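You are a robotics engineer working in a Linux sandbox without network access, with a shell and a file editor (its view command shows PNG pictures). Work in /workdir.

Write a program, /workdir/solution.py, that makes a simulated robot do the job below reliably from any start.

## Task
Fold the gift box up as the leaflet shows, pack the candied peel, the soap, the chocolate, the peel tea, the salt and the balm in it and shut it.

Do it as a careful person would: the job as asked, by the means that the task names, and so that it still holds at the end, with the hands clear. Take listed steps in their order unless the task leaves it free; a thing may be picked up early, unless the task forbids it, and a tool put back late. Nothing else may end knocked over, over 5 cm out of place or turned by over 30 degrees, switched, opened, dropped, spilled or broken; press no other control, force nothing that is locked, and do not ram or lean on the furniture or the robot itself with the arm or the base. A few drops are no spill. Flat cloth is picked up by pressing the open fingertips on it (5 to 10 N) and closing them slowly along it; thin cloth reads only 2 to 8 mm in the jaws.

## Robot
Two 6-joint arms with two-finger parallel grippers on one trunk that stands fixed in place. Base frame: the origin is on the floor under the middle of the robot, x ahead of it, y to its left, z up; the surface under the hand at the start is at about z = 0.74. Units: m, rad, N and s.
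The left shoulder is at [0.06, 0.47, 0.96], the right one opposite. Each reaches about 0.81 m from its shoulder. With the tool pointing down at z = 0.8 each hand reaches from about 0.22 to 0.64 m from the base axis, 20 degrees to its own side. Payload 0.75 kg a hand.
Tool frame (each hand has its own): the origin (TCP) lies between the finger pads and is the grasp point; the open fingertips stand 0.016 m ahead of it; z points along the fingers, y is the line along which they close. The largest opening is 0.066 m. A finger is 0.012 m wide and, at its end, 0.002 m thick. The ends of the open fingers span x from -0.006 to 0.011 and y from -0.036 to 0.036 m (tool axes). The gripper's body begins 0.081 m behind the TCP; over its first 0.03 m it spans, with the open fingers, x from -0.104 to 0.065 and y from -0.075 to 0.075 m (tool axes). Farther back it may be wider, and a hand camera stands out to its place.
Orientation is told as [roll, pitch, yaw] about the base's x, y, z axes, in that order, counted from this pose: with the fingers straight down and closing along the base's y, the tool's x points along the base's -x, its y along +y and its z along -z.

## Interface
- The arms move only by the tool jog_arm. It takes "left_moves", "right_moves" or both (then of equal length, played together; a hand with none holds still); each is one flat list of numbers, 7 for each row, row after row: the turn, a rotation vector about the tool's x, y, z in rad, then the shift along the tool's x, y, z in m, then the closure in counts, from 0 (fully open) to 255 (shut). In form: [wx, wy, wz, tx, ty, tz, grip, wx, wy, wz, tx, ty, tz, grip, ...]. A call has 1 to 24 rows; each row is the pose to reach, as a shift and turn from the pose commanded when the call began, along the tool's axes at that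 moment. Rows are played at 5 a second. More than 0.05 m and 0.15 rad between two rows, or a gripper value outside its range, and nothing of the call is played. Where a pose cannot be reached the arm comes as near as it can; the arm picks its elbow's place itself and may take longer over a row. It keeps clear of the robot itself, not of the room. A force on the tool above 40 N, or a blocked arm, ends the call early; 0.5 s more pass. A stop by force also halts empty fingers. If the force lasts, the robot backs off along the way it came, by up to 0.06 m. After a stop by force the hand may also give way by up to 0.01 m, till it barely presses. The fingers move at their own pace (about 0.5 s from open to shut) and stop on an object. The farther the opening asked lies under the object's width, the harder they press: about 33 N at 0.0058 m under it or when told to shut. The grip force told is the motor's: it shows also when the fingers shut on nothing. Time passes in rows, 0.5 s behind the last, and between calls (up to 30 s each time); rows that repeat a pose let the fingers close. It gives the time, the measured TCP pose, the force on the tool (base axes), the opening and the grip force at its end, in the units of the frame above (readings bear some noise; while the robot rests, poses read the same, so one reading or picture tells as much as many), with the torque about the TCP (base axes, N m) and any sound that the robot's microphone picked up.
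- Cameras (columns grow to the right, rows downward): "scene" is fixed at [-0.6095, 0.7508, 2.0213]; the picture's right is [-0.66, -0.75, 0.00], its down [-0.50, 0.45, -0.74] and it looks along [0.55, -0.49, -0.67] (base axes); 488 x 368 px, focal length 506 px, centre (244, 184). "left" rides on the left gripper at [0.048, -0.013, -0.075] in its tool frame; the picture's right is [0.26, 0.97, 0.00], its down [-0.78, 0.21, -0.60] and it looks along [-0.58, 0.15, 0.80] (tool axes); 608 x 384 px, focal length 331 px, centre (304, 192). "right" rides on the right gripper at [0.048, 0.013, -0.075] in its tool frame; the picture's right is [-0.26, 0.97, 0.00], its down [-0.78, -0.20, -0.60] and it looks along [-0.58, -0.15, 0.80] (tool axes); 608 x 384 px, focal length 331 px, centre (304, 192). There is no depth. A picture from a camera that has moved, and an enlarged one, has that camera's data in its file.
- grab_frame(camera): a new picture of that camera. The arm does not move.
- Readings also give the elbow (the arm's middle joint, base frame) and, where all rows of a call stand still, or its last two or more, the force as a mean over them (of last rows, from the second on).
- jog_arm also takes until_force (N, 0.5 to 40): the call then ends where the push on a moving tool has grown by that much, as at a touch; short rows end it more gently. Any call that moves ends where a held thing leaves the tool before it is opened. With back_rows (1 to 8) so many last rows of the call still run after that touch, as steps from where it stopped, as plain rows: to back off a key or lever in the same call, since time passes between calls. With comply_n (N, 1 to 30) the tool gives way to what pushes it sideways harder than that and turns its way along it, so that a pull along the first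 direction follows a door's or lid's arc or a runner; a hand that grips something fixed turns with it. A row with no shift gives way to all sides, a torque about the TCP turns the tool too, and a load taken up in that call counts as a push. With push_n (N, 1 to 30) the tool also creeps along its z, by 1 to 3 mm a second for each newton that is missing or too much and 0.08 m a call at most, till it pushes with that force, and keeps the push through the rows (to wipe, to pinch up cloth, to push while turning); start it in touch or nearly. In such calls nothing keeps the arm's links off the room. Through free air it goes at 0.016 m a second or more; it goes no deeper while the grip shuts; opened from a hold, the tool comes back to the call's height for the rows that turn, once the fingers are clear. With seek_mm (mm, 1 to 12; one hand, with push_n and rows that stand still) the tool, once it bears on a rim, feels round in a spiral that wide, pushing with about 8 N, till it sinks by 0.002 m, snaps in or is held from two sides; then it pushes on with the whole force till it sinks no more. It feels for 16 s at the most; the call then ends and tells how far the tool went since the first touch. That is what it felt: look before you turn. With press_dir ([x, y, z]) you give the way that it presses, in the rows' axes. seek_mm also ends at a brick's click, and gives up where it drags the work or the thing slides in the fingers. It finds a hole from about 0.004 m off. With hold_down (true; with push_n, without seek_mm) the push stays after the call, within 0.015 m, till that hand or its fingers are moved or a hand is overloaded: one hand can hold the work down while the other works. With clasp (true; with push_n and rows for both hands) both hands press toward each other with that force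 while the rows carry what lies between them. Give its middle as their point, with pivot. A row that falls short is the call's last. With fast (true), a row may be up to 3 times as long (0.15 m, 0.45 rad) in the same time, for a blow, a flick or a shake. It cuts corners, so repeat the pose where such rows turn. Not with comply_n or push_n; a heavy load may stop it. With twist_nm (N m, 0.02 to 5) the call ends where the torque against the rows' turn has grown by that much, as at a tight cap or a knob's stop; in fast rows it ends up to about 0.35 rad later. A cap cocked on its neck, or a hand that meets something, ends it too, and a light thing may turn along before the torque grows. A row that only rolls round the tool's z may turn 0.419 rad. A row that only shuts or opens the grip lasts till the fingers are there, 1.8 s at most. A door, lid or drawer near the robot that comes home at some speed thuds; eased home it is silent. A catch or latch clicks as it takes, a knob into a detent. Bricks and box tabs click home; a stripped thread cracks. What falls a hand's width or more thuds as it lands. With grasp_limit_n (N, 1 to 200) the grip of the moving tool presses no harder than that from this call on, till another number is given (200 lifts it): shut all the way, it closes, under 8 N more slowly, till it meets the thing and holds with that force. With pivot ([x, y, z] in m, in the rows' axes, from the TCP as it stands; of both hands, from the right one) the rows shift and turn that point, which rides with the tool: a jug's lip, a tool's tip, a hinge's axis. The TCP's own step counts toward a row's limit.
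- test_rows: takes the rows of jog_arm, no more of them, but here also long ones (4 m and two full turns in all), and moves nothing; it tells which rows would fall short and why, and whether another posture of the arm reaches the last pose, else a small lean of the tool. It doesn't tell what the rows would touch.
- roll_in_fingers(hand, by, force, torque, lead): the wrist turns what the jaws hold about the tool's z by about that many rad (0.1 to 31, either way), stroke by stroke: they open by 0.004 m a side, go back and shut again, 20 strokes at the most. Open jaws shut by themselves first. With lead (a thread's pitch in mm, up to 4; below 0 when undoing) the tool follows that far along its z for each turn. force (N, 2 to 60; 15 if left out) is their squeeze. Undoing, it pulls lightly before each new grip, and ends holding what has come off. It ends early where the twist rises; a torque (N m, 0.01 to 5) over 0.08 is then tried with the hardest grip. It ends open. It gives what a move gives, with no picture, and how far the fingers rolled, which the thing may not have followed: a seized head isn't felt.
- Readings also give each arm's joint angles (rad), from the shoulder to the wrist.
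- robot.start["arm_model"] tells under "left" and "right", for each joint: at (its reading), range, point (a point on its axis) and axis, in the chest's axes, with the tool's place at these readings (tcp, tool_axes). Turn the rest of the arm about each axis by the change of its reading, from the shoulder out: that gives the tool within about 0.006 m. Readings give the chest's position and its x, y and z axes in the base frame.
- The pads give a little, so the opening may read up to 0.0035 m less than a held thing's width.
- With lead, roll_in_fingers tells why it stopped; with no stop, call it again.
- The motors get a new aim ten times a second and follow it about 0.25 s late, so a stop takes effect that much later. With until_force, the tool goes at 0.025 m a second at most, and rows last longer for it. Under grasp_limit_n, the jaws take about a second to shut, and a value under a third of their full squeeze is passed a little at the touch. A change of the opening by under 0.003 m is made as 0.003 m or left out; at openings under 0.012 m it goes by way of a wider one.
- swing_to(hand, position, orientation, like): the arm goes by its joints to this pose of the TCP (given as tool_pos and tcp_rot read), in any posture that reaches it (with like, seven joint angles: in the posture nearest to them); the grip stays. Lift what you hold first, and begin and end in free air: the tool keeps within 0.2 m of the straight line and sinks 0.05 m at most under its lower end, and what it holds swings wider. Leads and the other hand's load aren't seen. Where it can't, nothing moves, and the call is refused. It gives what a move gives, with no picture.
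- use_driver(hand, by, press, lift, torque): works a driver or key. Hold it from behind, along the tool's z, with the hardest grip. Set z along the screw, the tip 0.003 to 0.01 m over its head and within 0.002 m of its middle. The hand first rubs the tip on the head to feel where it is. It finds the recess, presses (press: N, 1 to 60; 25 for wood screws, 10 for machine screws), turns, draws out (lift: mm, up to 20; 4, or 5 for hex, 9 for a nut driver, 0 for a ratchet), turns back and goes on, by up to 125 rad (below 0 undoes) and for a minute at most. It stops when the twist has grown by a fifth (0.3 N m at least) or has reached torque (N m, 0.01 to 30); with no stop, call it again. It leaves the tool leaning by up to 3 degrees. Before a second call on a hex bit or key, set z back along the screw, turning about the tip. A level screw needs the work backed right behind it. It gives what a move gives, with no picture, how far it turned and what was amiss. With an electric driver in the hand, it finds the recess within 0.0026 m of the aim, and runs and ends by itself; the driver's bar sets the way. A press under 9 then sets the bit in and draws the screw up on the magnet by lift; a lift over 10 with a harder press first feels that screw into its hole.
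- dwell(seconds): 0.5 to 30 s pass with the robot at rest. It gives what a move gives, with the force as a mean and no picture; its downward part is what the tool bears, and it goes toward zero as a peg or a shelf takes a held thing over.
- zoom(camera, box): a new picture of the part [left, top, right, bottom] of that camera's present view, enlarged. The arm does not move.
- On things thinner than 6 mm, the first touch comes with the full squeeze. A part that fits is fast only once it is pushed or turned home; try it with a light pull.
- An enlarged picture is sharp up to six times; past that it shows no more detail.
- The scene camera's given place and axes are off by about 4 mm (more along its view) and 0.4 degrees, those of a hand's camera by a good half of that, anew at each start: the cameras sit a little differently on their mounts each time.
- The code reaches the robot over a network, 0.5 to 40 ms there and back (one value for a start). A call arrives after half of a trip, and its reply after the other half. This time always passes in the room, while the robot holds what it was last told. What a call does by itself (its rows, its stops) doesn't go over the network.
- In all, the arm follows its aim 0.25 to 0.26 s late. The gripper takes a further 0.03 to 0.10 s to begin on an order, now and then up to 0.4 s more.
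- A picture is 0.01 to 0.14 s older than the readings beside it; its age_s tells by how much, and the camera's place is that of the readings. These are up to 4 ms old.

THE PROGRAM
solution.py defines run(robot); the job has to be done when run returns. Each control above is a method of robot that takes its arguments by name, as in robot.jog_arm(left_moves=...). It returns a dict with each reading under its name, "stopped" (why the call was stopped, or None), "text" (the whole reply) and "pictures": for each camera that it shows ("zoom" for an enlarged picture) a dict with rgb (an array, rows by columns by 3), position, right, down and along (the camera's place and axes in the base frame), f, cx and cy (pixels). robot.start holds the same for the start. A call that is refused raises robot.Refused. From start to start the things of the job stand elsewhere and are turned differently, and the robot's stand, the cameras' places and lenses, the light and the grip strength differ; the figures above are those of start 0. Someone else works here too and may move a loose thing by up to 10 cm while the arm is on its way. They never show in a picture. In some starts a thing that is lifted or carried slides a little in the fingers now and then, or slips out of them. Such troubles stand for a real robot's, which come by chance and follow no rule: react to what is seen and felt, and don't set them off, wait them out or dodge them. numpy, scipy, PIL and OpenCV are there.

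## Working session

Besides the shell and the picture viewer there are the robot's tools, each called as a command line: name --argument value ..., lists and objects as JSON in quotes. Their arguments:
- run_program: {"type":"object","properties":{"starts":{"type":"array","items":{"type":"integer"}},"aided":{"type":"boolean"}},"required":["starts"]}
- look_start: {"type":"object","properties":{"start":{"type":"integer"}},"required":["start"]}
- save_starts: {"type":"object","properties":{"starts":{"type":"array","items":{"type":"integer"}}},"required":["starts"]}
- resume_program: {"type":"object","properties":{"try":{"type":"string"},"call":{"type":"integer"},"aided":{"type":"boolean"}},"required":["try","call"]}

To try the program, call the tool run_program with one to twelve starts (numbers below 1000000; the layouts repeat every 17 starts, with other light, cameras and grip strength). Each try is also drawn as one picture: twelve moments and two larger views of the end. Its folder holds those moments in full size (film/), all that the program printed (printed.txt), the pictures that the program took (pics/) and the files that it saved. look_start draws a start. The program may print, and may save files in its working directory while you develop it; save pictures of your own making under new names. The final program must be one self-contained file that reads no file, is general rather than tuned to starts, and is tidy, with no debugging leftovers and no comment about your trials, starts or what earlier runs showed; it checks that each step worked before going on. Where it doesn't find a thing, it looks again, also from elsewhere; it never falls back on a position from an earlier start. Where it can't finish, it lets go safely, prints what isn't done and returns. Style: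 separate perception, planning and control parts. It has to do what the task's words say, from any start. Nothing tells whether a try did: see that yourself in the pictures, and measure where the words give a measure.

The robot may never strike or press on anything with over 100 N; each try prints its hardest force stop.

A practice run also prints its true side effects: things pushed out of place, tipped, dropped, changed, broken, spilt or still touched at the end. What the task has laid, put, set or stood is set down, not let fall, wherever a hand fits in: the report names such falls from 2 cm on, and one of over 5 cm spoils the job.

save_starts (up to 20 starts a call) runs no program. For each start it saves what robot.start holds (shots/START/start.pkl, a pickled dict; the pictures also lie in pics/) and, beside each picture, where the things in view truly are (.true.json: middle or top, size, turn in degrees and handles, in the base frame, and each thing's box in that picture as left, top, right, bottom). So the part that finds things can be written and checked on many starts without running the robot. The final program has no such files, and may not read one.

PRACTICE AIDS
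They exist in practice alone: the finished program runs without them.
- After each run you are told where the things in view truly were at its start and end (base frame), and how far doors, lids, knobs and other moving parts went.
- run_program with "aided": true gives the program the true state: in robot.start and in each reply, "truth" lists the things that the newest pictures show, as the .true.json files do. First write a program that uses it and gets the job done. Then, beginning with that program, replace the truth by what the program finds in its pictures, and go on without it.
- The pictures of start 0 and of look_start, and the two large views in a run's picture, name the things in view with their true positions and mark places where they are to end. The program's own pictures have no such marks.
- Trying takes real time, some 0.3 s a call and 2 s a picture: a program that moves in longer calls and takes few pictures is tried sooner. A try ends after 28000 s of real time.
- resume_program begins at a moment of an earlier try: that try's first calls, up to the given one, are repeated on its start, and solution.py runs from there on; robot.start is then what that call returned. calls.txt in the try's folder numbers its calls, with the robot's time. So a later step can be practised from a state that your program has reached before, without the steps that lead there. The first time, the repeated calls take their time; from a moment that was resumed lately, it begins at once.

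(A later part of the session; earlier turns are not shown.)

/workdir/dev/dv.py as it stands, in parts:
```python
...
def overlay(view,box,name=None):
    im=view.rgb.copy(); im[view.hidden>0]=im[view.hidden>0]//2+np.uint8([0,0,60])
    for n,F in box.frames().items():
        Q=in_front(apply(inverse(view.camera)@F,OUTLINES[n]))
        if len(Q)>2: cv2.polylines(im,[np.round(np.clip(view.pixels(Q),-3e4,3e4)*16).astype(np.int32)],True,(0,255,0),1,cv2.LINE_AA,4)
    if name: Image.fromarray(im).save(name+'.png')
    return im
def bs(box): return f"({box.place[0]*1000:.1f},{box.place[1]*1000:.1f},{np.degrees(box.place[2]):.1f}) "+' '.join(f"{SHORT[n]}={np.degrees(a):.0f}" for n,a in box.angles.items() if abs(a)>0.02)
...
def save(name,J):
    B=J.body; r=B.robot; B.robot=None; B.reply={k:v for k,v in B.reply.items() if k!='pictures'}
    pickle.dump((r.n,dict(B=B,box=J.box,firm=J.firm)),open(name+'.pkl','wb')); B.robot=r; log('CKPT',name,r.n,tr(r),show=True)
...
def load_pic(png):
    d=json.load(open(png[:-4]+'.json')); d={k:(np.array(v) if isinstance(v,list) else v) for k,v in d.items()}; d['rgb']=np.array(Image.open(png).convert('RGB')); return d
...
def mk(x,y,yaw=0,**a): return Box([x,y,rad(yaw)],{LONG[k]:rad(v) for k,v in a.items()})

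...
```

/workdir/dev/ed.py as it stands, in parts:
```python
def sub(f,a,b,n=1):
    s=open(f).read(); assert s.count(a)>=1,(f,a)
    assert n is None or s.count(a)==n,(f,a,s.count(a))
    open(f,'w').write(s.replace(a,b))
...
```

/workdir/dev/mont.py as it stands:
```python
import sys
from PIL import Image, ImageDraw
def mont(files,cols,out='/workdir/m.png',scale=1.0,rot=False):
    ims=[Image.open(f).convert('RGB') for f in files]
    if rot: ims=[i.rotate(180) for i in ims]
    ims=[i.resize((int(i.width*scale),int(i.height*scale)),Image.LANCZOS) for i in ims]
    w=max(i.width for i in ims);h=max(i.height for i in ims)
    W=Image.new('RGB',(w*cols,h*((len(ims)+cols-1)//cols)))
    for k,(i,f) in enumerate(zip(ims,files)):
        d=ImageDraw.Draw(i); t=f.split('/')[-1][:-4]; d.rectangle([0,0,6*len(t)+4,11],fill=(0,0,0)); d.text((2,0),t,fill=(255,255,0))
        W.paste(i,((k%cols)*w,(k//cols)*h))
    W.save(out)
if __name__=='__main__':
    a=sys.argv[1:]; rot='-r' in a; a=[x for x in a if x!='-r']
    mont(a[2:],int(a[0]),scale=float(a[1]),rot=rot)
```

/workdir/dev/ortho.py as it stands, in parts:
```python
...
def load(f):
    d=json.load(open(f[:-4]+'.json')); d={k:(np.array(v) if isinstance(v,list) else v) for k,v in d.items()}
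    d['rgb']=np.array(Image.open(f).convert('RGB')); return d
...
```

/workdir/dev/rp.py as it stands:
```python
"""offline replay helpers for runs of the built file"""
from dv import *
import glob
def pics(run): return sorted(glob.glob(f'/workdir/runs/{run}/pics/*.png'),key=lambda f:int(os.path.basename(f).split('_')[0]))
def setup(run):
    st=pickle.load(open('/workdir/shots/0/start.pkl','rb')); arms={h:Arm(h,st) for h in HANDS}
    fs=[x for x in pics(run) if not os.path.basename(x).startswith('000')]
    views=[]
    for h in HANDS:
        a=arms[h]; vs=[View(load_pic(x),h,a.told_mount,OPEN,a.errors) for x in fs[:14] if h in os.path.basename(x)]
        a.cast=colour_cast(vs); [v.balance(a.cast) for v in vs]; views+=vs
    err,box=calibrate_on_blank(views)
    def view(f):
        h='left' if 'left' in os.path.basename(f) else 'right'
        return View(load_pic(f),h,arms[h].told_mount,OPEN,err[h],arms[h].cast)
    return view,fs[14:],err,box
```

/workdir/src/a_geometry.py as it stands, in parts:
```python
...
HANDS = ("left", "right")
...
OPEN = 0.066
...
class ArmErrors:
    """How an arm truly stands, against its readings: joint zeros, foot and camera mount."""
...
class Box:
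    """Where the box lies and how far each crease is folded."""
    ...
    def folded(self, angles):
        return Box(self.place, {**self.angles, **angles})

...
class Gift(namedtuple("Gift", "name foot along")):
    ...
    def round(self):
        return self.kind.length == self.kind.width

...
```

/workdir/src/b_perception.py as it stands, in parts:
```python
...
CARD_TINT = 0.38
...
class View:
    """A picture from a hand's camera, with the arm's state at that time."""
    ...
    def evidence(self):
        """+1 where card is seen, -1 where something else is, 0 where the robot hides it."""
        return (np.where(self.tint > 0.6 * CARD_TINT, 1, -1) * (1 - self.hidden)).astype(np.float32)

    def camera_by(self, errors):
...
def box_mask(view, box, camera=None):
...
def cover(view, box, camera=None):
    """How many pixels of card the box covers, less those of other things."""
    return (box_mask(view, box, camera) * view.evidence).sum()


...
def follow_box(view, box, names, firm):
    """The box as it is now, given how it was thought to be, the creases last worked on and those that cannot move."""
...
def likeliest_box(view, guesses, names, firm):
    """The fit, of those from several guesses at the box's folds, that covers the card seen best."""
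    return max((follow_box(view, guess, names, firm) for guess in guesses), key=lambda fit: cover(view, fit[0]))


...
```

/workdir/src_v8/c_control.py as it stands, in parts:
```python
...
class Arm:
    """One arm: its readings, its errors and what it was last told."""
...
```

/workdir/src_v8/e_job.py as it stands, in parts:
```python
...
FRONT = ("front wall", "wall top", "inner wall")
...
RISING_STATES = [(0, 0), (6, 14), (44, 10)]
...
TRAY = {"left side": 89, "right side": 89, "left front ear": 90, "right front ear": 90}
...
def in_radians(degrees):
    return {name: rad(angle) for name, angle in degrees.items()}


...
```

```bash
cd /workdir && cat dev/dv.py && sed -n '/^class Box/,/^class Crease/p' src/a_geometry.py && sed -n 44,270p src/e_job.py
```

```text
from load import *
import pickle,os,json
from PIL import Image
class Rec:
    """counts calls, keeps last truth"""
    keep=False
    def __init__(s,robot): s._r=robot; s.n=0; s.start=robot.start; s.Refused=robot.Refused; s.truth=robot.start.get('truth'); s.log=[]
    def __getattr__(s,k):
        f=getattr(s._r,k)
        def g(**kw):
            s.n+=1; r=f(**kw)
            if r.get('truth'):
                new={t['name']:t for t in r['truth']}
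                if s.keep and s.truth: new={**{t['name']:t for t in s.truth},**new}
                s.truth=list(new.values())
            if r.get('stopped'): log('  STOP',s.n,r['stopped'][:90],show='left the tool' not in r['stopped'])
            for key in r:
                if k in ('jog_arm','swing_to') and not re.match(r'(clock|left_|right_|chest|heard|stopped|stops so|truth|text|pictures|\w+ joints allow)',key): log('  TEXT',s.n,key[:40],str(r[key])[:150],show=True)
            if r.get('heard'): log('  SOUND',s.n,r['heard'],show=True)
            return r
        return g
SHORT={'right side':'RS','left side':'LS','right back ear':'RBE','left back ear':'LBE','right front ear':'RFE','left front ear':'LFE','front wall':'FW','wall top':'WT','inner wall':'IW','back wall':'BW','lid':'LID','right lid wing':'RW','left lid wing':'LW','lid flap':'FLAP'}
LONG={v:k for k,v in SHORT.items()}
def tr(robot,allp=False):
    if not robot.truth: return ''
    d={t['name']:t for t in robot.truth}; b=d.get('gift box')
    o=f"box {b['centre']} y{b['yaw']:.0f} t{b['tilt']} " if b else ''
    return o+' '.join(f"{SHORT[n]}={d['gift box '+n]['now']:g}" for n in SHORT if 'gift box '+n in d and (allp or abs(d['gift box '+n]['now'])>0.6))
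def ckpt(name,robot,state):
    import copy
    B=state['B']; r=B.robot; B.robot=None; rep=B.reply; B.reply={k:v for k,v in rep.items() if k!='pictures'}
    pickle.dump((robot.n,state),open(name+'.pkl','wb')); B.robot=r; print('CKPT',name,robot.n)
def resume(path,robot):
    n,state=pickle.load(open('/workdir/runs/'+path+'.pkl','rb')); robot.n=n; state['B'].robot=robot
    for a in state['B'].arms.values(): a.__dict__.setdefault('adrift',False); a.__dict__.setdefault('cast',0.0); a.__dict__.setdefault('wanted',a.ordered)
    return state
def snap(robot,P,half=0.1):
    c=pickle.load(open('/workdir/dev/scene_cam.pkl','rb')) if 'pictures' not in robot.start or 'scene' not in robot.start['pictures'] else robot.start['pictures']['scene']
    q=np.asarray(P)-c['position']; d=q@c['along']; u=c['cx']+c['f']*q@c['right']/d; v=c['cy']+c['f']*q@c['down']/d; w=c['f']*half/d
    robot.zoom(camera='scene',box=[int(max(u-w,0)),int(max(v-.75*w,0)),int(min(u+w,488)),int(min(v+.75*w,368))])
def setcam(i):
    c=pickle.load(open(f'/workdir/shots/{i}/start.pkl','rb'))['pictures']['scene']; pickle.dump(c,open('/workdir/dev/scene_cam.pkl','wb'))

def overlay(view,box,name=None):
    im=view.rgb.copy(); im[view.hidden>0]=im[view.hidden>0]//2+np.uint8([0,0,60])
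    for n,F in box.frames().items():
        Q=in_front(apply(inverse(view.camera)@F,OUTLINES[n]))
        if len(Q)>2: cv2.polylines(im,[np.round(np.clip(view.pixels(Q),-3e4,3e4)*16).astype(np.int32)],True,(0,255,0),1,cv2.LINE_AA,4)
    if name: Image.fromarray(im).save(name+'.png')
    return im
def bs(box): return f"({box.place[0]*1000:.1f},{box.place[1]*1000:.1f},{np.degrees(box.place[2]):.1f}) "+' '.join(f"{SHORT[n]}={np.degrees(a):.0f}" for n,a in box.angles.items() if abs(a)>0.02)
LOG=[]
def log(*a,show=False):
    t=' '.join(map(str,a)); open('log.txt','a').write(t+'\n')
    if t.startswith('FAILED'): print(t)
class DevJob(Job):
    verbose=False; watch=None; both=False; show=False
    def note(s,text):
        r=s.body.robot
        if text.startswith(' '):
            A=' '.join(f"{h[0].upper()} w={a.width*1000:.1f} sq={a.squeeze:.0f} F={np.linalg.norm(a.force):.0f} e={(a.tool[:3,3]-a.goal[:3,3])*1000}" for h,a in s.arms.items() if a.tool[2,3]<0.93)
            t=''
            if s.verbose:
                r.grab_frame(camera=s.watch or 'scene')
                if s.both: r.keep=True; [r.grab_frame(camera=c) for c in ('left','right','scene') if c!=(s.watch or 'scene')]; r.keep=False
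                t=tr(r)
            log(f"[{r.n}] {text}: {A} | {t}",show=s.show); return
        log(f"[{r.n}] {text}: {bs(s.box)} sh={getattr(s,'sh',0):.2f} | {tr(r)}",show=s.show or 'MISS' in text)
    def note_fit(s,v,box,ag):
        r=s.body.robot; s.sh=ag.share; overlay(v,box,f'ov{r.n:04d}')
        if s.sh<0.75: log(f'[{r.n}] POOR FIT {s.sh:.2f} {bs(box)}',show=True)
    def note_gift(s,gift,seen):
        r=s.body.robot; T={t['name']:t for t in r.truth or []}; t=T.get(gift.name)
        log(f"[{r.n}] glance {gift.name} far={gift.foot[:2]*1000} near={seen.foot[:2]*1000 if seen else None} true={t and t['centre']}")
_look=Body.look
def _saving_look(s,hand):
    v=_look(s,hand); r=s.robot
    if isinstance(r,Rec) and r.n>50: pickle.dump(dict(view=v.__dict__|dict(warmth=None,tint=None,hidden=v.hidden>0),truth=r.truth),open(f'view{r.n:04d}.pkl','wb'))
    return v
Body.look=_saving_look
def load_view(path):
    d=pickle.load(open(path,'rb')); v=View.__new__(View); v.__dict__.update(d['view']); v.hidden=v.hidden.astype(np.float32)
    v.balance(getattr(v,'cast',0.0))
    return v,d['truth']
def save(name,J):
    B=J.body; r=B.robot; B.robot=None; B.reply={k:v for k,v in B.reply.items() if k!='pictures'}
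    pickle.dump((r.n,dict(B=B,box=J.box,firm=J.firm)),open(name+'.pkl','wb')); B.robot=r; log('CKPT',name,r.n,tr(r),show=True)
def again(path,robot):
    robot=Rec(robot); S=resume(path,robot); S['B'].__dict__.setdefault('clicks',0); J=DevJob(S['B']); J.box=S['box']; J.firm=S.get('firm',()); return J
STAGES=['get_bearings','fold_sides','square_sides','fold_ears','fold_front','crease_lid','raise_back_wall','pack','shut']
def stages(robot,after=None,last='shut',**opts):
    J=again(after,robot) if after else DevJob(Body(Rec(robot))); J.__dict__.update(opts)
    first=STAGES.index(after.split('/')[1])+1 if after else 0
    try:
        for n in STAGES[first:STAGES.index(last)+1]:
            if 'loud' in opts: J.verbose=n in opts['loud']
            getattr(J,n)(); save(n,J)
    except (Failed,robot.Refused) as why: log('FAILED',J.body.robot.n,why,show=True)
    return J

_play=Body.play
def _watched_play(s,plan):
    ok=_play(s,plan); r=s.robot
    if isinstance(r,Rec):
        for h in plan:
            a=s.arms[h]; d=a.q-a.aim
            open('track.txt','a').write(f"{r.n} {h[0]} q={np.round(a.aim,2).tolist()} d={np.round(d*1000).astype(int).tolist()} e={np.round((a.tool[:3,3]-a.goal[:3,3])*1000,1).tolist()} F={np.round(a.force).astype(int).tolist()} push={np.round(a.push).astype(int).tolist()} w={a.width*1000:.1f} | \n")
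    return ok
Body.play=_watched_play

def load_pic(png):
    d=json.load(open(png[:-4]+'.json')); d={k:(np.array(v) if isinstance(v,list) else v) for k,v in d.items()}; d['rgb']=np.array(Image.open(png).convert('RGB')); return d
def adopt(run,robot,n,box,firm=()):
    """state for resuming a run of the built file"""
    import glob
    robot=Rec(robot); robot.n=n; r=dict(robot.dwell(seconds=0.5)); r['pictures']={h:robot.grab_frame(camera=h)['pictures'][h] for h in HANDS}; robot.start=r
    J=DevJob(Body(robot)); f=f'/workdir/runs/{run}/cal.pkl'
    if os.path.exists(f): cal=pickle.load(open(f,'rb'))
    else:
        fs=sorted(glob.glob(f'/workdir/runs/{run}/pics/*.png'),key=lambda f:int(os.path.basename(f).split('_')[0])); fs=[x for x in fs if not os.path.basename(x).startswith('000')][:14]
        views=[]; cal={}
        for h in HANDS:
            a=J.arms[h]; vs=[View(load_pic(x),h,a.told_mount,OPEN,a.errors) for x in fs if h in os.path.basename(x)]
            cal[h]=colour_cast(vs); [v.balance(cal[h]) for v in vs]; views+=vs
        cal['e']={h:e.values for h,e in calibrate_on_blank(views)[0].items()}
        with suppress(OSError): pickle.dump(cal,open(f,'wb'))
    for h in HANDS: J.arms[h].cast=cal[h]; J.arms[h].errors=ArmErrors(h,cal['e'][h]); J.arms[h].grip=J.arms[h].width if J.arms[h].width>0.002 else 0.0; J.arms[h].lift=0.0022
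    J.box=box; J.firm=firm; return J
def mk(x,y,yaw=0,**a): return Box([x,y,rad(yaw)],{LONG[k]:rad(v) for k,v in a.items()})

_take=Arm.take
def _take_more(s,reply):
    _take(s,reply); s.force=np.array(reply[s.hand+'_ft_force']); s.squeeze=reply[s.hand+'_gripper_force']
Arm.take=_take_more
class Box:
    """Where the box lies and how far each crease is folded."""

    def __init__(self, place, angles=None):
        self.place = np.array(place, float)
        self.angles = dict.fromkeys(NAMES[1:], 0.0)
        self.angles.update(angles or {})

    @property
    def frame(self):
        return on_table(*self.place, CARD / 2)

    def fold(self, *names):
        """The sum of those creases' folds, in degrees."""
        return np.degrees(sum(self.angles[name] for name in names))

    def folded(self, angles):
        return Box(self.place, {**self.angles, **angles})

    def moved(self, shift):
        return Box(self.place + [*shift[:2], 0], self.angles)

    def local(self, point):
        return apply(inverse(self.frame), point)

    def holds(self, point, margin=0.0):
        """Whether a point lies over the box's floor, or within that margin of it."""
        return bool(np.all(abs(self.local(point)[:2]) - margin < (HALF_X, HALF_Y)))

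    def corners(self):
        return np.vstack([apply(frame, OUTLINES[name]) for name, frame in self.frames().items()])

    def frames(self):
        """For each panel, the pose that takes its points on the flat blank to the room."""
        frames = {"floor": self.frame}
        for name in NAMES[1:]:
            parent, point, axis, _ = PANELS[name]
            R, h = turn(vec(*axis, 0) * self.angles[name]), vec(*point, 0)
            frames[name] = frames[parent] @ pose(R, h - R @ h)
        return frames

    def point(self, x, y, z=0.0):
        return apply(self.frame, [x, y, z])

    def way(self, x, y, z=0.0):
        return self.frame[:3, :3] @ vec(x, y, z)


class Crease:
    def fold_sides(self):
        shift = vec(0.335, 0.145 - 0.09 * self.box.place[2], 0) - self.box.point(-HALF_X, 0.04)
        allowed = max(past_leaflet(self.box.corners()), 0)
        shift[0] -= max(past_leaflet(self.box.moved(shift).corners()) - allowed, 0)
        for name, place in (("left side", self.box.moved(shift).place), ("right side", FOLDING_PLACE)):
            self.bring_to(place)
            self.fold_flat_panel(name, place)

    def square_side(self, name, end=146.5):
        """Presses a side down into the box, farther than a stroke takes it, so that it stays upright."""
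        arm, crease = self.arms["left"], Crease(self.box, name, 0.03)

        def on_side(degrees):
            along = leaning(-crease.out, np.interp(degrees, (78, 135), (14, 5)))
            return hand_pose(crease.point(degrees, 0.045, CARD / 2 + 0.002), along, self.box.way(1, 0))

        start, force = shifted(on_side(min(crease.fold, 76)), 0.012 * crease.out), 10
        self.go_over("left", start, 0)
        self.move("left", [start])
        self.note(f"  beside {self.box.local(apply(arm.tool, TIP)) * 1000}")
        self.move("left", [on_side(a) for a in np.linspace(78, end, 8)], 0.04)
        for _ in range(12):
            self.move("left", [Step(push=-force * UP)] * 3)
            force = np.clip(force + 0.7 * (end - crease.angle_of(apply(arm.tool, TIP))), 0, 34)
            self.note(f"  side {crease.angle_of(apply(arm.tool, TIP)):.1f} next {force:.0f} {self.box.local(apply(arm.tool, TIP)) * 1000}")
        self.move("left", [Step(arm.tool, push=0)] + [on_side(a) for a in np.linspace(140, 80, 6)] + [start], 0.05)

    def square_sides(self):
        self.bring_to(EAR_PLACE)
        for name in ("left side", "right side"):
            ears = [ear for ear in NAMES if PANELS[ear][0] == name]
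            for _ in tries(3, f"the {name} would not stand upright"):
                self.bring_to(EAR_PLACE, 0.03, 12)
                with self.attempt():
                    self.hold_blank(0, -0.11)
                    self.square_side(name)
                    self.box = self.box.folded(in_radians({name: 87} | dict.fromkeys(ears, -12)))
                self.survey("left", 0, 0, [name, *ears])
                self.note(name)
                if self.box.fold(name) > 83:
                    break

    def hold_blank(self, x, y):
        """The right hand presses there on the part of the blank that still lies flat, unless it does so already."""
        right = self.arms["right"]
        if not right.push.any() or apart(right.tool[:3, 3], self.box.point(x, y)) > 0.04:
            self.park("left")
            self.press("right", x, y, 15, 38)

    def fold_ear(self, name, end=155):
        """Grips an ear, turns it well past square, holds it there and brings it back to where it rests."""
        wall, (x, y), _, _ = PANELS[name]
        across, along = np.sign(x), np.sign(y)

        def states(*degrees):
            return [self.box.folded({wall: rad(89.5), name: rad(a)}) for a in np.linspace(*degrees, 8)]

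        there, back = states(max(self.box.fold(name), -22), end), states(end, rest_after(end) - 4)
        grip = self.take("left", name, (across * 0.131, along * 0.119, 0), (-across, 0), there, 20)
        self.move("left", [grip.on(box) for box in there], 0.05)
        self.make_good("left", grip.on(there[-1]))
        self.body.wait(6.0)
        self.note("  turned")
        self.check_grip("left", name)
        self.box = self.box.folded({name: back[-1].angles[name]})
        self.move("left", [grip.on(box) for box in back], 0.05)
        self.let_go("left")

    def fold_ears(self):
        for name, hold in (("left back ear", -0.06), ("right back ear", -0.06), ("right front ear", -0.06),
                           ("left front ear", 0.07)):
            for _ in tries(4, f"the {name} would not fold"):
                self.bring_to(EAR_PLACE, 0.03, 12)
                with self.attempt():
                    self.hold_blank(hold, -0.175)
                    self.fold_ear(name)
                self.survey("left", 0, 0, [name])
                self.note(name)
                if self.box.fold(name) > 76:
                    break
        self.park("right")

    # ---- the front wall ----

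    def front(self, wall, top, inner):
        return self.box.folded(in_radians(dict(zip(FRONT, (wall, top, inner)))))

    def raise_front_wall(self):
        """Grips the inner wall and lifts the front wall by it, long enough for its crease to set."""
        wall, inner = self.box.fold("front wall"), self.box.fold("inner wall")
        there = [self.front(a, 0, b) for a, b in np.linspace((wall, inner), (70, 46), 9)]
        back = [self.front(a, 0, b) for a, b in np.linspace((70, 46), (40, 54), 4)]
        grip = self.take("right", "inner wall", (-0.05, -0.185, 0), (0, 1), there, 20)
        self.move("right", [grip.on(box) for box in there], 0.05)
        self.make_good("right", grip.on(there[-1]))
        self.body.wait(6.0)
        self.note("  raised")
        self.move("right", [grip.on(box) for box in back], 0.05)
        self.box = back[-1]
        self.let_go("right")

    def under_front_wall(self, degrees, force=0, off=0.0):
        """The open right hand with its lower fingertip on the front wall, folded by that angle."""
        crease, inward = Crease(self.box, "front wall", FORMER_X), self.box.way(0, 1)
        tip = crease.point(degrees, 0.053 - 0.0003 * self.box.fold("wall top"), CARD / 2 + off)
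        return Step(hand_pose(tip, leaning(inward, 52), inward, pad_end(-1, OPEN)), OPEN,
                    force * crease.way(degrees + 90))

    def former(self, top, inner):
        """One fingertip on the upright front wall and the other on the inner wall, with its creases so folded."""
        box, inward = self.front(90, top, inner), self.box.way(0, 1)
        tip = Crease(box, "front wall", FORMER_X).point(90, 0.033)
        span = Crease(box, "inner wall", FORMER_X).point(inner, 0.026) - tip
        lean = np.clip(np.degrees(np.arctan2(span @ UP, span @ inward)), -3, 52)
        gap = min(np.linalg.norm(span), OPEN)
        return Step(hand_pose(tip, leaning(inward, lean), inward, pad_end(-1, gap)), gap,
                    5 * inward - 3 * np.sin(rad(top + inner)) * UP)

    def roll_front_wall(self):
        """One finger stands the front wall up against the ears; the other then draws the inner wall over and down."""
        right, wall = self.arms["right"], self.box.fold("front wall")
        under = self.under_front_wall(wall, off=0.006).tool
        start = shifted(under, -0.05 * under[:3, 2])
        self.body.limit_grip("right", 30)
        self.go_over("right", start, OPEN)
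        self.move("right", [start])
        self.make_good("right", start, within=0.002)
        self.move("right", [under], 0.05)
        self.note("  ready")
        self.move("right", [self.under_front_wall(a, f) for a, f in np.linspace((wall, 1), (94, 6), 8)], 0.04)
        self.box = self.box.moved(self.box.way(0, self.box.local(apply(right.tool, pad_end(-1, right.width)))[1]
                                               + HALF_Y + CARD / 2))
        self.note(f"  up {self.box.place * 1000}")
        self.move("right", [self.former(*ROLL_COURSE[0])], 0.03)
        for first, last in zip(ROLL_COURSE, ROLL_COURSE[1:]):
            self.move("right", [self.former(*state) for state in np.linspace(first, last, 8)], 0.04)
            self.note(f"  formed {np.round(last[:3])}")
        self.move("right", [Step(width=0)] * 8)
        self.body.wait(3.0)
        self.note("  squeezed")
        self.check_front_held()
        self.move("right", [Step(right.tool, push=0)], 0.02)
        self.box = self.front(90, 35, 128).folded(in_radians(TRAY))

    def check_front_held(self):
        if not 0.005 < self.arms["right"].width < 0.024:
            raise Failed("the front wall is not between the fingers")

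    def press_tabs_home(self):
        """The left fingers press on the wall's top, beside the right ones that hold it folded, till the tabs click."""
        self.survey("left", -0.03, 0.01, distance=0.3, slope=54)
        self.note("  seen")
        self.check_front_held()
        T = hand_pose(self.box.point(-0.078, RIDGE_Y, RIDGE_Z), leaning(self.box.way(0.18, -1), 31), self.box.way(1, 0))
        away = shifted(T, self.box.way(0, 0.06, 0.05))
        self.go_over("left", away, 0)
        self.move("left", [shifted(T, 0.012 * UP)])
        self.make_good("left", shifted(T, 0.012 * UP))
        self.move("left", [shifted(self.arms["left"].goal, -0.012 * UP)], 0.02)
        clicks = self.body.clicks
        self.move("left", [Step(push=-force * UP) for force in (5, 10, 15)], 0.02)
        for _ in range(4):
            for squeeze, force in ((30, 15), (14, 24), (8, 29), (5, 32)):
                self.body.limit_grip("right", squeeze)
                self.move("left", [Step(push=-force * UP)] * 10)
                self.note(f"  squeeze {squeeze} push {force}")
            if self.body.clicks > clicks:
                break
        self.body.wait(4.0)
        self.move("left", [Step(self.arms["left"].tool, push=0), shifted(T, 0.012 * UP), away])
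        self.let_go("right", 0.03)

    def bear_on_ridge(self, T):
        """The shut right fingers come down on the front wall's top in that pose, and go on pressing lightly."""
        self.go_over("right", T, 0, 0.14)
        self.move("right", [shifted(T, 0.012 * UP)])
        self.make_good("right", shifted(T, 0.012 * UP))
        down = shifted(self.arms["right"].goal, -0.012 * UP)
        self.move("right", [down, Step(push=-6 * UP), Step(push=-12 * UP)], 0.03)

    def press_inner_edge(self, force):
        right, along = self.arms["right"], self.box.way(1, 0)
        T = hand_pose(self.box.point(0, RIDGE_Y + 0.001, RIDGE_Z), leaning(along, 8), -along)
        self.bear_on_ridge(T)
        self.note(f"  on top {self.box.local(apply(right.tool, TIP)) * 1000}")
        if right.tool[2, 3] < T[2, 3] - 0.005:
            raise Failed("the fingers missed the wall's top")
        self.move("right", [Step(push=-push * UP) for push in np.linspace(15, force, 6)], 0.02)
        self.body.wait(14.0)
        self.note(f"  levelled {self.box.local(apply(right.tool, TIP)) * 1000}")
        self.move("right", [Step(right.tool, push=0), shifted(T, 0.012 * UP)], 0.03)

    def level_wall_top(self):
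        """The tabs take before the wall's top is quite level, so its inner edge is pressed down the rest of the way."""
        self.park("left")
        for force in (30, 27, 24):
            with self.attempt():
                self.press_inner_edge(force)
                break
            self.survey("right", 0, 0, distance=0.33)
        self.park("right")

    def fold_front(self):
        self.fold_flat_panel("inner wall", EAR_PLACE)
        for k in tries(5, "the front wall would not lock"):
            self.bring_to(FRONT_PLACE, 0.009)
            with self.attempt():
                self.press("left", 0, 0.04, 15, 35)
                self.survey("right", 0, -0.1, ["inner wall"] if self.box.fold("front wall") < 28 else ())
                self.note("front held")
                for _ in range(3):
                    if self.box.fold("front wall") > 28:
                        self.roll_front_wall()
                        self.press_tabs_home()
                        break
                    self.raise_front_wall()
                    self.survey("right", 0, -0.07, ["front wall", "inner wall"])
                    self.note("front raised")
            self.park("right")
            self.survey("left", 0, -0.04, guesses=[self.front(*state) for state in FRONT_STATES], slope=58)
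            self.note("front")
            if self.box.fold("front wall") > 84 and (self.body.clicks or k > 1):
                break
        self.box = self.front(*FRONT_STATES[-1]).folded(in_radians(TRAY))
        self.firm = (*FRONT, *TRAY)
        self.level_wall_top()
```

```bash
cd /workdir/dev && cat > an_7003.py <<'E'
from rp import *
view,fs,err,box0=setup('118_start7003')
F={int(os.path.basename(f).split('_')[0]):f for f in fs}
firm=(*FRONT,*TRAY)
box=mk(0.36,-0.02,0,LS=89,RS=89,LFE=90,RFE=90,LBE=83,RBE=83,FW=90,WT=85,IW=95,LW=88,RW=88,FLAP=55)
v=view(F[834]); box,ag=likeliest_box(v,[box],(),firm); print(834,bs(box),ag,ag.share,'cast',v.cast)
ims=[overlay(v,box)]
def back(box,w,l): return box.folded(in_radians({'back wall':w,'lid':l}))
box=back(box,48,12)
for ids,names in (((874,877),['back wall','lid']),((881,884),()),((917,920),())):
    for k,i in enumerate(ids):
        v=view(F[i]); g=[back(box,*s) for s in RISING_STATES] if names else [box]
        for gg in g:
            b,a=follow_box(v,gg,names,firm); print('    ',i,bs(b),a,round(a.share,2),cover(v,b))
        b,ag=likeliest_box(v,g,names,firm); print(i,bs(b),ag,round(ag.share,2),'cast',v.cast)
        ims+= [overlay(v,b)]
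        if i in (874,881): ims+=[np.uint8(np.repeat(((v.evidence+1)*127)[...,None],3,2))]
        if ag.share>(0.75,0.65,0.5)[k]: box=b
for k,im in enumerate(ims): Image.fromarray(im).save(f'/tmp/o{k}.png')
from mont import mont
mont([f'/tmp/o{k}.png' for k in range(len(ims))],3,scale=0.75)
E
python3 an_7003.py
```

```text
834 (359.1,-19.9,0.5) RS=89 LS=89 RBE=83 LBE=83 RFE=90 LFE=90 FW=90 WT=85 IW=95 RW=90 LW=88 FLAP=55 Agreement(shown=np.int64(176), found=np.int64(170)) 0.9659090909090909 cast -0.016854197
     874 (359.4,-20.0,0.5) RS=89 LS=89 RBE=84 LBE=83 RFE=90 LFE=90 FW=90 WT=85 IW=95 BW=45 LID=6 RW=91 LW=88 FLAP=55 Agreement(shown=np.int64(214), found=np.int64(147)) 0.69 69612.0
     874 (359.4,-20.0,0.4) RS=89 LS=89 RBE=84 LBE=83 RFE=90 LFE=90 FW=90 WT=85 IW=95 BW=41 LID=12 RW=90 LW=88 FLAP=55 Agreement(shown=np.int64(215), found=np.int64(148)) 0.69 69579.0
     874 (359.4,-19.9,0.4) RS=89 LS=89 RBE=84 LBE=83 RFE=90 LFE=90 FW=90 WT=85 IW=95 BW=43 LID=9 RW=91 LW=88 FLAP=55 Agreement(shown=np.int64(216), found=np.int64(147)) 0.68 69545.0
874 (359.4,-20.0,0.5) RS=89 LS=89 RBE=84 LBE=83 RFE=90 LFE=90 FW=90 WT=85 IW=95 BW=45 LID=6 RW=91 LW=88 FLAP=55 Agreement(shown=np.int64(214), found=np.int64(147)) 0.69 cast 0.0
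     877 (358.7,-19.7,0.4) RS=89 LS=89 RBE=84 LBE=83 RFE=90 LFE=90 FW=90 WT=85 IW=95 BW=34 LID=132 RW=90 LW=88 FLAP=55 Agreement(shown=np.int64(257), found=np.int64(159)) 0.62 37734.0
     877 (359.3,-20.4,0.7) RS=89 LS=89 RBE=84 LBE=83 RFE=90 LFE=90 FW=90 WT=85 IW=95 BW=44 LID=11 RW=95 LW=88 FLAP=54 Agreement(shown=np.int64(214), found=np.int64(183)) 0.86 33538.0
     877 (359.3,-20.5,0.7) RS=89 LS=89 RBE=84 LBE=83 RFE=90 LFE=90 FW=90 WT=85 IW=95 BW=46 LID=9 RW=95 LW=88 FLAP=55 Agreement(shown=np.int64(218), found=np.int64(185)) 0.85 33465.0
877 (358.7,-19.7,0.4) RS=89 LS=89 RBE=84 LBE=83 RFE=90 LFE=90 FW=90 WT=85 IW=95 BW=34 LID=132 RW=90 LW=88 FLAP=55 Agreement(shown=np.int64(257), found=np.int64(159)) 0.62 cast 0.0
     881 (359.3,-19.6,0.5) RS=89 LS=89 RBE=84 LBE=83 RFE=90 LFE=90 FW=90 WT=85 IW=95 BW=44 LID=9 RW=93 LW=88 FLAP=55 Agreement(shown=np.int64(167), found=np.int64(161)) 0.96 56488.0
881 (359.3,-19.6,0.5) RS=89 LS=89 RBE=84 LBE=83 RFE=90 LFE=90 FW=90 WT=85 IW=95 BW=44 LID=9 RW=93 LW=88 FLAP=55 Agreement(shown=np.int64(167), found=np.int64(161)) 0.96 cast 0.0
     884 (359.1,-19.8,0.4) RS=89 LS=89 RBE=84 LBE=83 RFE=90 LFE=90 FW=90 WT=85 IW=95 BW=46 LID=9 RW=95 LW=88 FLAP=56 Agreement(shown=np.int64(206), found=np.int64(195)) 0.95 38428.0
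884 (359.1,-19.8,0.4) RS=89 LS=89 RBE=84 LBE=83 RFE=90 LFE=90 FW=90 WT=85 IW=95 BW=46 LID=9 RW=95 LW=88 FLAP=56 Agreement(shown=np.int64(206), found=np.int64(195)) 0.95 cast 0.0
     917 (359.4,-21.9,0.4) RS=89 LS=89 RBE=85 LBE=83 RFE=90 LFE=90 FW=90 WT=85 IW=95 BW=44 LID=9 RW=95 LW=91 FLAP=56 Agreement(shown=np.int64(337), found=np.int64(294)) 0.87 33305.0
917 (359.4,-21.9,0.4) RS=89 LS=89 RBE=85 LBE=83 RFE=90 LFE=90 FW=90 WT=85 IW=95 BW=44 LID=9 RW=95 LW=91 FLAP=56 Agreement(shown=np.int64(337), found=np.int64(294)) 0.87 cast 0.0
     920 (359.8,-22.3,0.4) RS=89 LS=89 RBE=85 LBE=82 RFE=90 LFE=90 FW=90 WT=85 IW=95 BW=44 LID=9 RW=95 LW=91 FLAP=55 Agreement(shown=np.int64(480), found=np.int64(432)) 0.9 36913.0
920 (359.8,-22.3,0.4) RS=89 LS=89 RBE=85 LBE=82 RFE=90 LFE=90 FW=90 WT=85 IW=95 BW=44 LID=9 RW=95 LW=91 FLAP=55 Agreement(shown=np.int64(480), found=np.int64(432)) 0.9 cast 0.0
```

View /workdir/m.png

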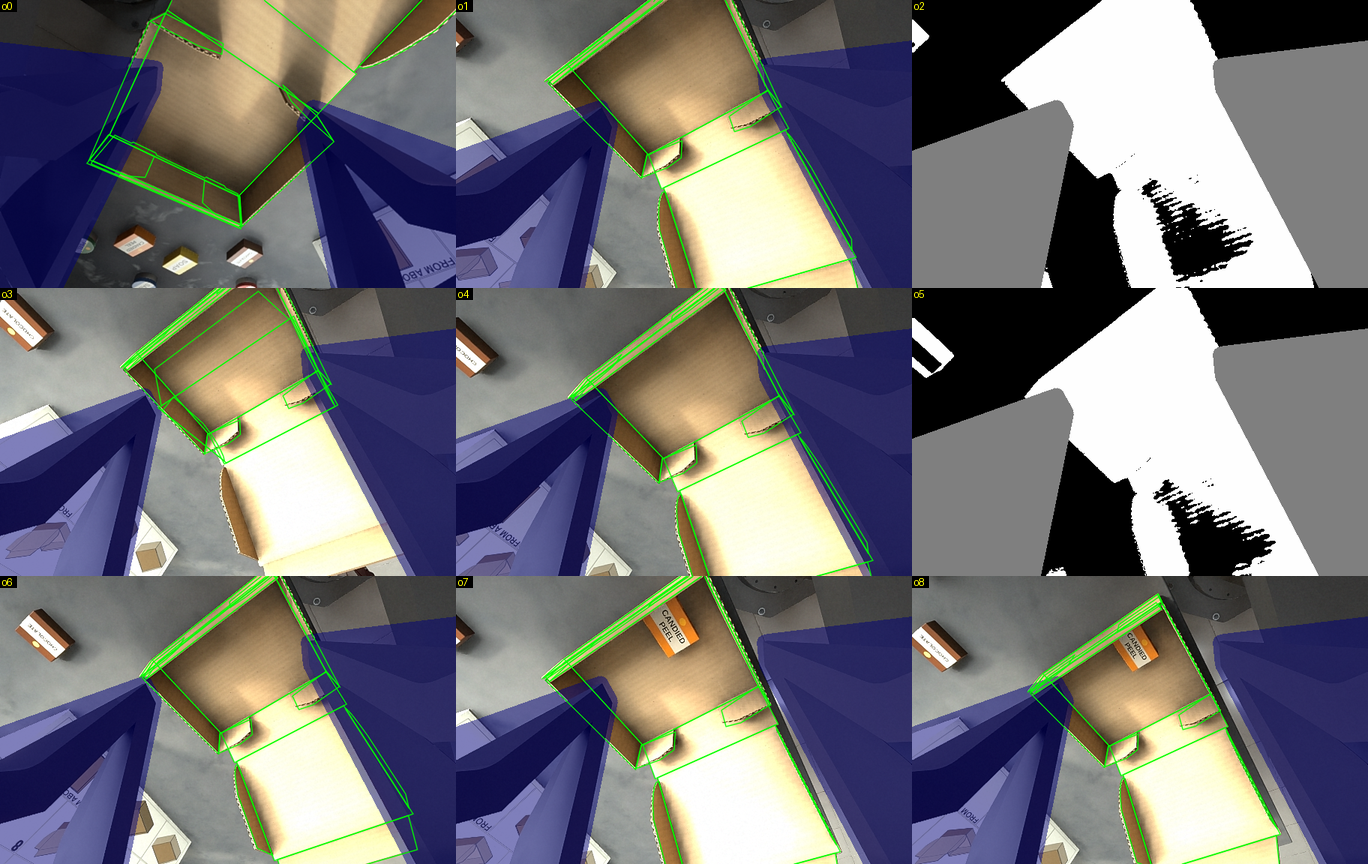

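```bash
cd /workdir/dev && cat > an_7003b.py <<'E'
from rp import *
view,fs,err,box0=setup('118_start7003')
F={int(os.path.basename(f).split('_')[0]):f for f in fs}
firm=(*FRONT,*TRAY)
box=mk(0.3587,-0.0197,0.4,LS=89,RS=89,LFE=90,RFE=90,LBE=83,RBE=83,FW=90,WT=85,IW=95,LW=88,RW=90,FLAP=55,BW=34,LID=132)
for ids in ((881,884),(917,920),(951,954,957)):
    for k,i in enumerate(ids):
        v=view(F[i]); b,ag=likeliest_box(v,[box],(),firm); print(i,bs(b),round(ag.share,2))
        if ag.share>(0.75,0.65,0.5)[k]: box=b; break
E
python3 an_7003b.py; cd ..; ls runs | sed 's/_.*//' | sort -n | uniq -c | tail -22 | tr '\n' ';'; echo; for r in 100 101 102 103 104 105 106 107 108 109 110 111 112 113 114; do d=$(ls -d runs/${r}_* | head -1); echo -n "$d $(ls $d/view*.pkl 2>/dev/null | wc -l) $(ls $d/pics/*.png | wc -l); "; done; nproc; free -g; df -h /workdir | tail -1
```

```text
881 (359.4,-19.5,0.3) RS=89 LS=89 RBE=83 LBE=83 RFE=90 LFE=90 FW=90 WT=85 IW=95 BW=36 LID=131 RW=90 LW=88 FLAP=55 0.59
884 (376.2,-4.5,90.7) RS=89 LS=89 RBE=83 LBE=83 RFE=90 LFE=90 FW=90 WT=85 IW=95 BW=50 LID=132 RW=90 LW=88 FLAP=55 0.78
917 (375.0,-6.9,90.6) RS=89 LS=89 RBE=83 LBE=83 RFE=90 LFE=90 FW=90 WT=85 IW=95 BW=54 LID=132 RW=90 LW=88 FLAP=55 0.68
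920 (375.6,-7.2,90.4) RS=89 LS=89 RBE=83 LBE=83 RFE=90 LFE=90 FW=90 WT=85 IW=95 BW=54 LID=132 RW=90 LW=87 FLAP=55 0.77
951 (374.2,-7.1,90.7) RS=89 LS=89 RBE=83 LBE=83 RFE=90 LFE=90 FW=90 WT=85 IW=95 BW=54 LID=131 RW=90 LW=87 FLAP=55 0.67
954 (375.1,-6.8,90.6) RS=89 LS=89 RBE=83 LBE=83 RFE=90 LFE=90 FW=90 WT=85 IW=95 BW=53 LID=131 RW=90 LW=87 FLAP=55 0.81
      1 097;      6 098;      1 099;      1 100;      1 101;      1 102;      1 103;     10 104;      1 105;      1 106;      1 107;      1 108;     12 109;      2 110;      1 111;      1 112;      8 113;     12 114;      1 115;      1 116;     12 117;     12 118;
runs/100_start205 0 4; runs/101_start205 0 4; runs/102_start205 3 43; runs/103_start205 6 40; runs/104_start214 56 73; runs/105_start214 70 71; runs/106_start214 179 180; runs/107_start214 165 166; runs/108_start222 25 26; runs/109_start300 0 79; runs/110_start304 17 34; runs/111_start304 0 1; runs/112_start308 0 1; runs/113_start400 16 33; runs/114_start500 0 89; 2
               total        used        free      shared  buff/cache   available
Mem:               3           0           3           0           0           3
Swap:              0           0           0
/dev/vda        252G  9.5G   72G  12% /
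```

```bash
cd /workdir/dev && mkdir -p cache && cat > mkcache.py <<'E'
import sys
from rp import *
import rp
runs=sorted(os.path.basename(d) for p in ('109','114','117','118') for d in glob.glob(f'/workdir/runs/{p}_*'))
for run in runs[int(sys.argv[1])::2]:
    f=f'cache/{run}.pkl'
    if os.path.exists(f): continue
    view,fs,err,box=setup(run)
    casts={h:view([x for x in fs if h in os.path.basename(x)][0]).cast for h in HANDS}
    pickle.dump(dict(e={h:e.values for h,e in err.items()},cast=casts,place=box.place),open(f,'wb')); print(run,casts,flush=True)
E
export OMP_NUM_THREADS=1 OPENBLAS_NUM_THREADS=1; time (python3 mkcache.py 0 > /tmp/c0.txt 2>&1 & python3 mkcache.py 1 > /tmp/c1.txt 2>&1; wait); tail -n 3 /tmp/c0.txt /tmp/c1.txt; ls cache | wc -l
```

```text
==> /tmp/c0.txt <==
    casts={h:view([x for x in fs if h in os.path.basename(x)][0]).cast for h in HANDS}
                  ~~~~~~~~~~~~~~~~~~~~~~~~~~~~~~~~~~~~~~~~~~~^^^
IndexError: list index out of range

==> /tmp/c1.txt <==
118_start7003 {'left': np.float32(-0.016854197), 'right': np.float32(0.0)}
118_start7005 {'left': np.float32(-0.10485065), 'right': np.float32(-0.11650753)}
118_start7007 {'left': np.float32(-0.026735544), 'right': np.float32(-0.014285952)}
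26
real	2m24.276s
user	2m40.527s
sys	0m0.708s
```

```bash
cd /workdir/dev && head -3 /tmp/c0.txt; for d in ../runs/109_*; do echo -n "$(basename $d):$(ls $d/pics/*.png | wc -l) "; done; sed -i 's/    if os.path.exists(f): continue/    if os.path.exists(f) or len(pics(run))<60: continue/' mkcache.py && sed -i 's/for run in runs\[int(sys.argv\[1\])::2\]:/runs=[r for r in runs if not os.path.exists(f"cache\/{r}.pkl")]\nfor run in runs[int(sys.argv[1])::2]:/' mkcache.py; export OMP_NUM_THREADS=1 OPENBLAS_NUM_THREADS=1; (python3 mkcache.py 0 > /tmp/c0.txt 2>&1 & python3 mkcache.py 1 > /tmp/c1.txt 2>&1; wait); ls cache | wc -l
cat >> rp.py <<'E'
_ST=None
def cached(run):
    global _ST
    _ST=_ST or pickle.load(open('/workdir/shots/0/start.pkl','rb')); c=pickle.load(open(f'/workdir/dev/cache/{run}.pkl','rb'))
    arms={h:Arm(h,_ST) for h in HANDS}; err={h:ArmErrors(h,c['e'][h]) for h in HANDS}
    def view(f,gain=1.0):
        h='left' if 'left' in os.path.basename(f) else 'right'; p=load_pic(f)
        if gain!=1: p['rgb']=np.uint8(np.clip(p['rgb']*gain,0,255))
        return View(p,h,arms[h].told_mount,OPEN,err[h],c['cast'][h])
    return view,[x for x in pics(run) if not os.path.basename(x).startswith('000')][14:],c
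def all_cached(): return sorted(os.path.basename(f)[:-4] for f in glob.glob('/workdir/dev/cache/*.pkl'))
E
cat > an_bl.py <<'E'
from rp import *
rows=[]
for run in all_cached():
    view,fs,c=cached(run)
    last=max(k for k,f in enumerate(fs) if 'left' in os.path.basename(f))
    v=view(fs[last+1])
    box=mk(0.36,-0.02,0,LS=89,RS=89,LFE=90,RFE=90,LBE=83,RBE=83,FW=90,WT=85,IW=95,LW=88,RW=88,FLAP=55,BW=44,LID=10)
    m=cv2.erode(box_mask(v,box),np.ones((25,25)))*(1-v.hidden)>0
    px=v.rgb[m]; top=px[np.argsort(px[:,2])[-len(px)//20:]].mean(0)
    # calibration views
    cal=[x for x in pics(run) if not os.path.basename(x).startswith('000')][:14]; tops=[]
    for f in cal:
        w=view(f); m2=cv2.erode(box_mask(w,Box(c['place'])),np.ones((15,15)))*(1-w.hidden)>0
        if m2.sum()>100: p=w.rgb[m2]; tops.append(p[np.argsort(p[:,2])[-len(p)//20:]].mean(0))
    rows.append((top[2],run,top.round(),round(float((v.evidence[m]<0).mean()),3),max(tops,key=lambda t:t[2]).round(),{h:round(float(x),2) for h,x in c['cast'].items()}))
for r in sorted(rows,key=lambda r:-r[0])[:16]+sorted(rows,key=lambda r:-r[0])[-3:]: print(*r[1:])
E
python3 an_bl.py
```

```text
109_start300 {'left': np.float32(-0.09242442), 'right': np.float32(-0.047231436)}
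109_start302 {'left': np.float32(0.0737994), 'right': np.float32(0.04263413)}
Traceback (most recent call last):
109_start300:79 109_start301:76 109_start302:71 109_start303:92 109_start304:34 109_start305:122 109_start306:74 109_start307:118 109_start308:32 109_start309:71 109_start310:70 109_start311:72 46
118_start526 [254. 254. 252.] 0.239 [254. 254. 227.] {'left': -0.06, 'right': 0.0}
118_start7006 [255. 254. 244.] 0.204 [255. 235. 183.] {'left': 0.0, 'right': 0.04}
114_start504 [255. 255. 243.] 0.165 [255. 255. 204.] {'left': -0.04, 'right': 0.0}
114_start503 [255. 255. 241.] 0.183 [254. 254. 208.] {'left': -0.05, 'right': 0.0}
109_start303 [246. 246. 235.] 0.308 [255. 250. 208.] {'left': 0.04, 'right': 0.04}
118_start7003 [255. 255. 235.] 0.103 [255. 255. 248.] {'left': -0.02, 'right': 0.0}
109_start311 [255. 255. 235.] 0.129 [255. 255. 223.] {'left': -0.01, 'right': 0.0}
117_start513 [248. 242. 226.] 0.0 [230. 215. 190.] {'left': -0.09, 'right': -0.14}
117_start523 [249. 241. 226.] 0.003 [255. 247. 202.] {'left': 0.0, 'right': -0.04}
117_start514 [255. 255. 225.] 0.05 [255. 255. 212.] {'left': 0.03, 'right': 0.03}
109_start307 [248. 237. 219.] 0.0 [227. 203. 164.] {'left': -0.05, 'right': -0.02}
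114_start508 [228. 222. 199.] 0.038 [254. 244. 210.] {'left': -0.07, 'right': -0.08}
118_start528 [255. 243. 198.] 0.0 [255. 246. 195.] {'left': 0.0, 'right': -0.01}
114_start509 [254. 243. 198.] 0.0 [255. 223. 165.] {'left': 0.08, 'right': 0.03}
109_start306 [230. 223. 197.] 0.135 [254. 236. 194.] {'left': -0.04, 'right': -0.03}
117_start522 [222. 217. 196.] 0.244 [253. 237. 197.] {'left': -0.13, 'right': -0.02}
117_start515 [176. 148. 109.] 0.0 [195. 166. 128.] {'left': -0.01, 'right': 0.03}
114_start500 [159. 139. 103.] 0.0 [192. 170. 131.] {'left': -0.02, 'right': -0.02}
117_start518 [162. 139.  99.] 0.0 [216. 185. 133.] {'left': 0.13, 'right': 0.1}
```

```bash
cd /workdir/dev && cat > an_bl2.py <<'E'
from rp import *
from mont import mont
import sys
k=0
for run in ['118_start526','109_start303','117_start522','109_start306','118_start7006','114_start504']:
    view,fs,c=cached(run)
    last=max(k for k,f in enumerate(fs) if 'left' in os.path.basename(f))
    v=view(fs[last+1])
    for im in (v.rgb,np.uint8(np.repeat(((v.evidence+1)*127)[...,None],3,2))):
        Image.fromarray(im).save(f'/tmp/o{k}.png'); k+=1
mont([f'/tmp/o{j}.png' for j in range(k)],4,scale=0.6)
E
python3 an_bl2.py
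```

```text
(no output)
```

View /workdir/m.png

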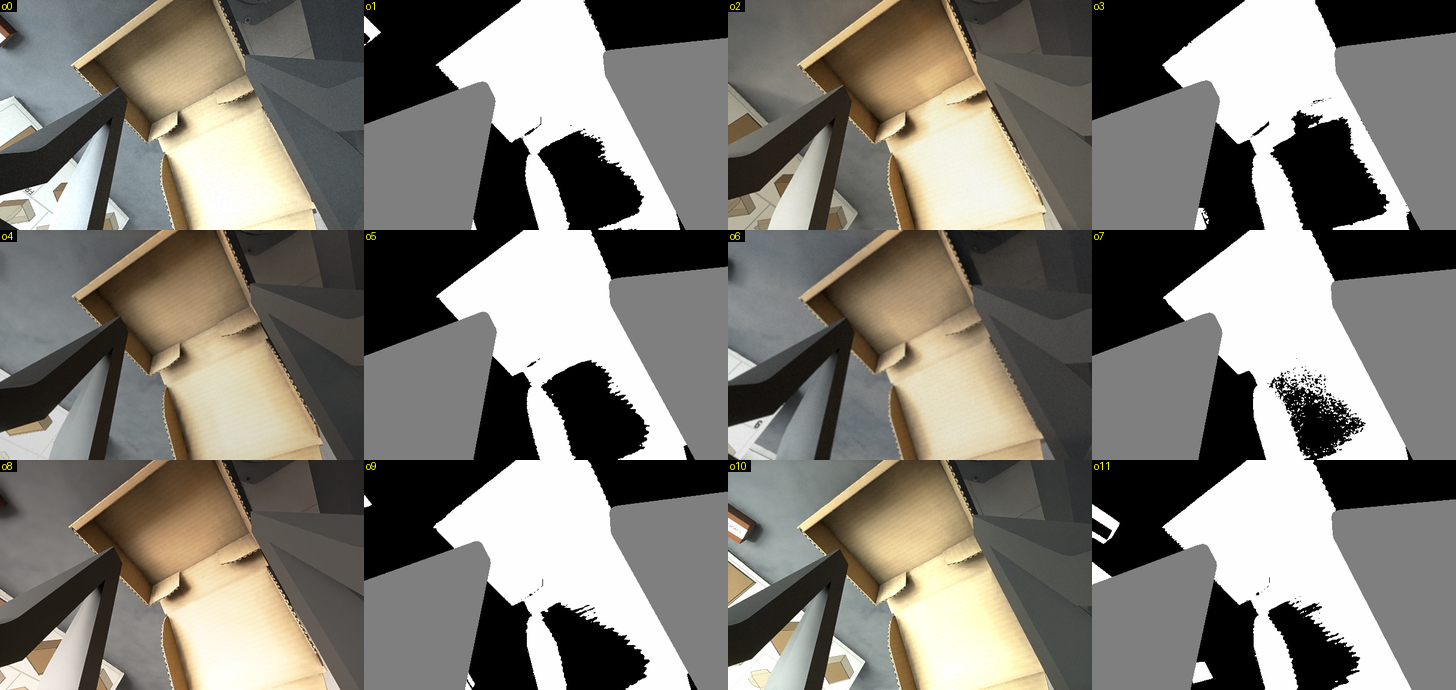

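```bash
cd /workdir/dev && cat load.py ed.py && python3 - <<'E'
from ed import *
sub(B if 'B' in globals() else P,'''        return (np.where(self.tint > 0.6 * CARD_TINT, 1, -1) * (1 - self.hidden)).astype(np.float32)
''','''        card = self.tint > 0.6 * CARD_TINT
        return (np.where(card | self.bleached(card), 1, -1) * (1 - self.hidden)).astype(np.float32)

    def bleached(self, card):
        """Where glare has taken the card's colour: white patches that fade into bright card along most of their rim."""
        green = cv2.GaussianBlur(self.rgb[..., 1], (0, 0), 1.0)
        bright = green > 0.8 * green.max()
        white = bright & ~card
        count, patches = cv2.connectedComponents(np.uint8(white))
        rims = cv2.dilate(np.float32(patches), np.ones((5, 5))).astype(int) * (~white & (self.hidden == 0))
        votes = np.bincount(rims.ravel(), np.where(bright, 1, -1).ravel(), count)
        return white & (votes[patches] > 0)
''')
E
cat > an_bl3.py <<'E'
from rp import *
from mont import mont
rows=[]
for run in all_cached():
    view,fs,c=cached(run)
    fs=[x for x in pics(run) if not os.path.basename(x).startswith('000')]
    last=max(k for k,f in enumerate(fs) if 'left' in os.path.basename(f))
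    for k,f in enumerate(fs):
        v=view(f); b=v.bleached(v.tint>0.6*CARD_TINT)&(v.hidden==0)
        rows.append((int(b.sum()),run,f,k-last,len(fs)-k))
pickle.dump(rows,open('/tmp/bl.pkl','wb'))
print(len(rows),sum(r[0]>300 for r in rows),sum(r[0]>300 and r[3]<=0 for r in rows))
E
time python3 an_bl3.py
```

```text
"""dev: load all src files in one namespace"""
import glob
for _f in sorted(glob.glob('/workdir/src/*.py')):
    exec(compile(open(_f).read(),_f,'exec'),globals())
np.set_printoptions(precision=1,suppress=True,linewidth=200)
def sub(f,a,b,n=1):
    s=open(f).read(); assert s.count(a)>=1,(f,a)
    assert n is None or s.count(a)==n,(f,a,s.count(a))
    open(f,'w').write(s.replace(a,b))
def between(f,a,b,new):
    s=open(f).read(); i=s.index(a); j=s.index(b,i) if b else len(s); open(f,'w').write(s[:i]+new+s[j:])
G,P,C,D,J=['/workdir/src/'+n+'.py' for n in ('a_geometry','b_perception','c_control','d_planning','e_job')]
3555 424 144
real	1m0.635s
user	0m51.477s
sys	0m5.770s
```

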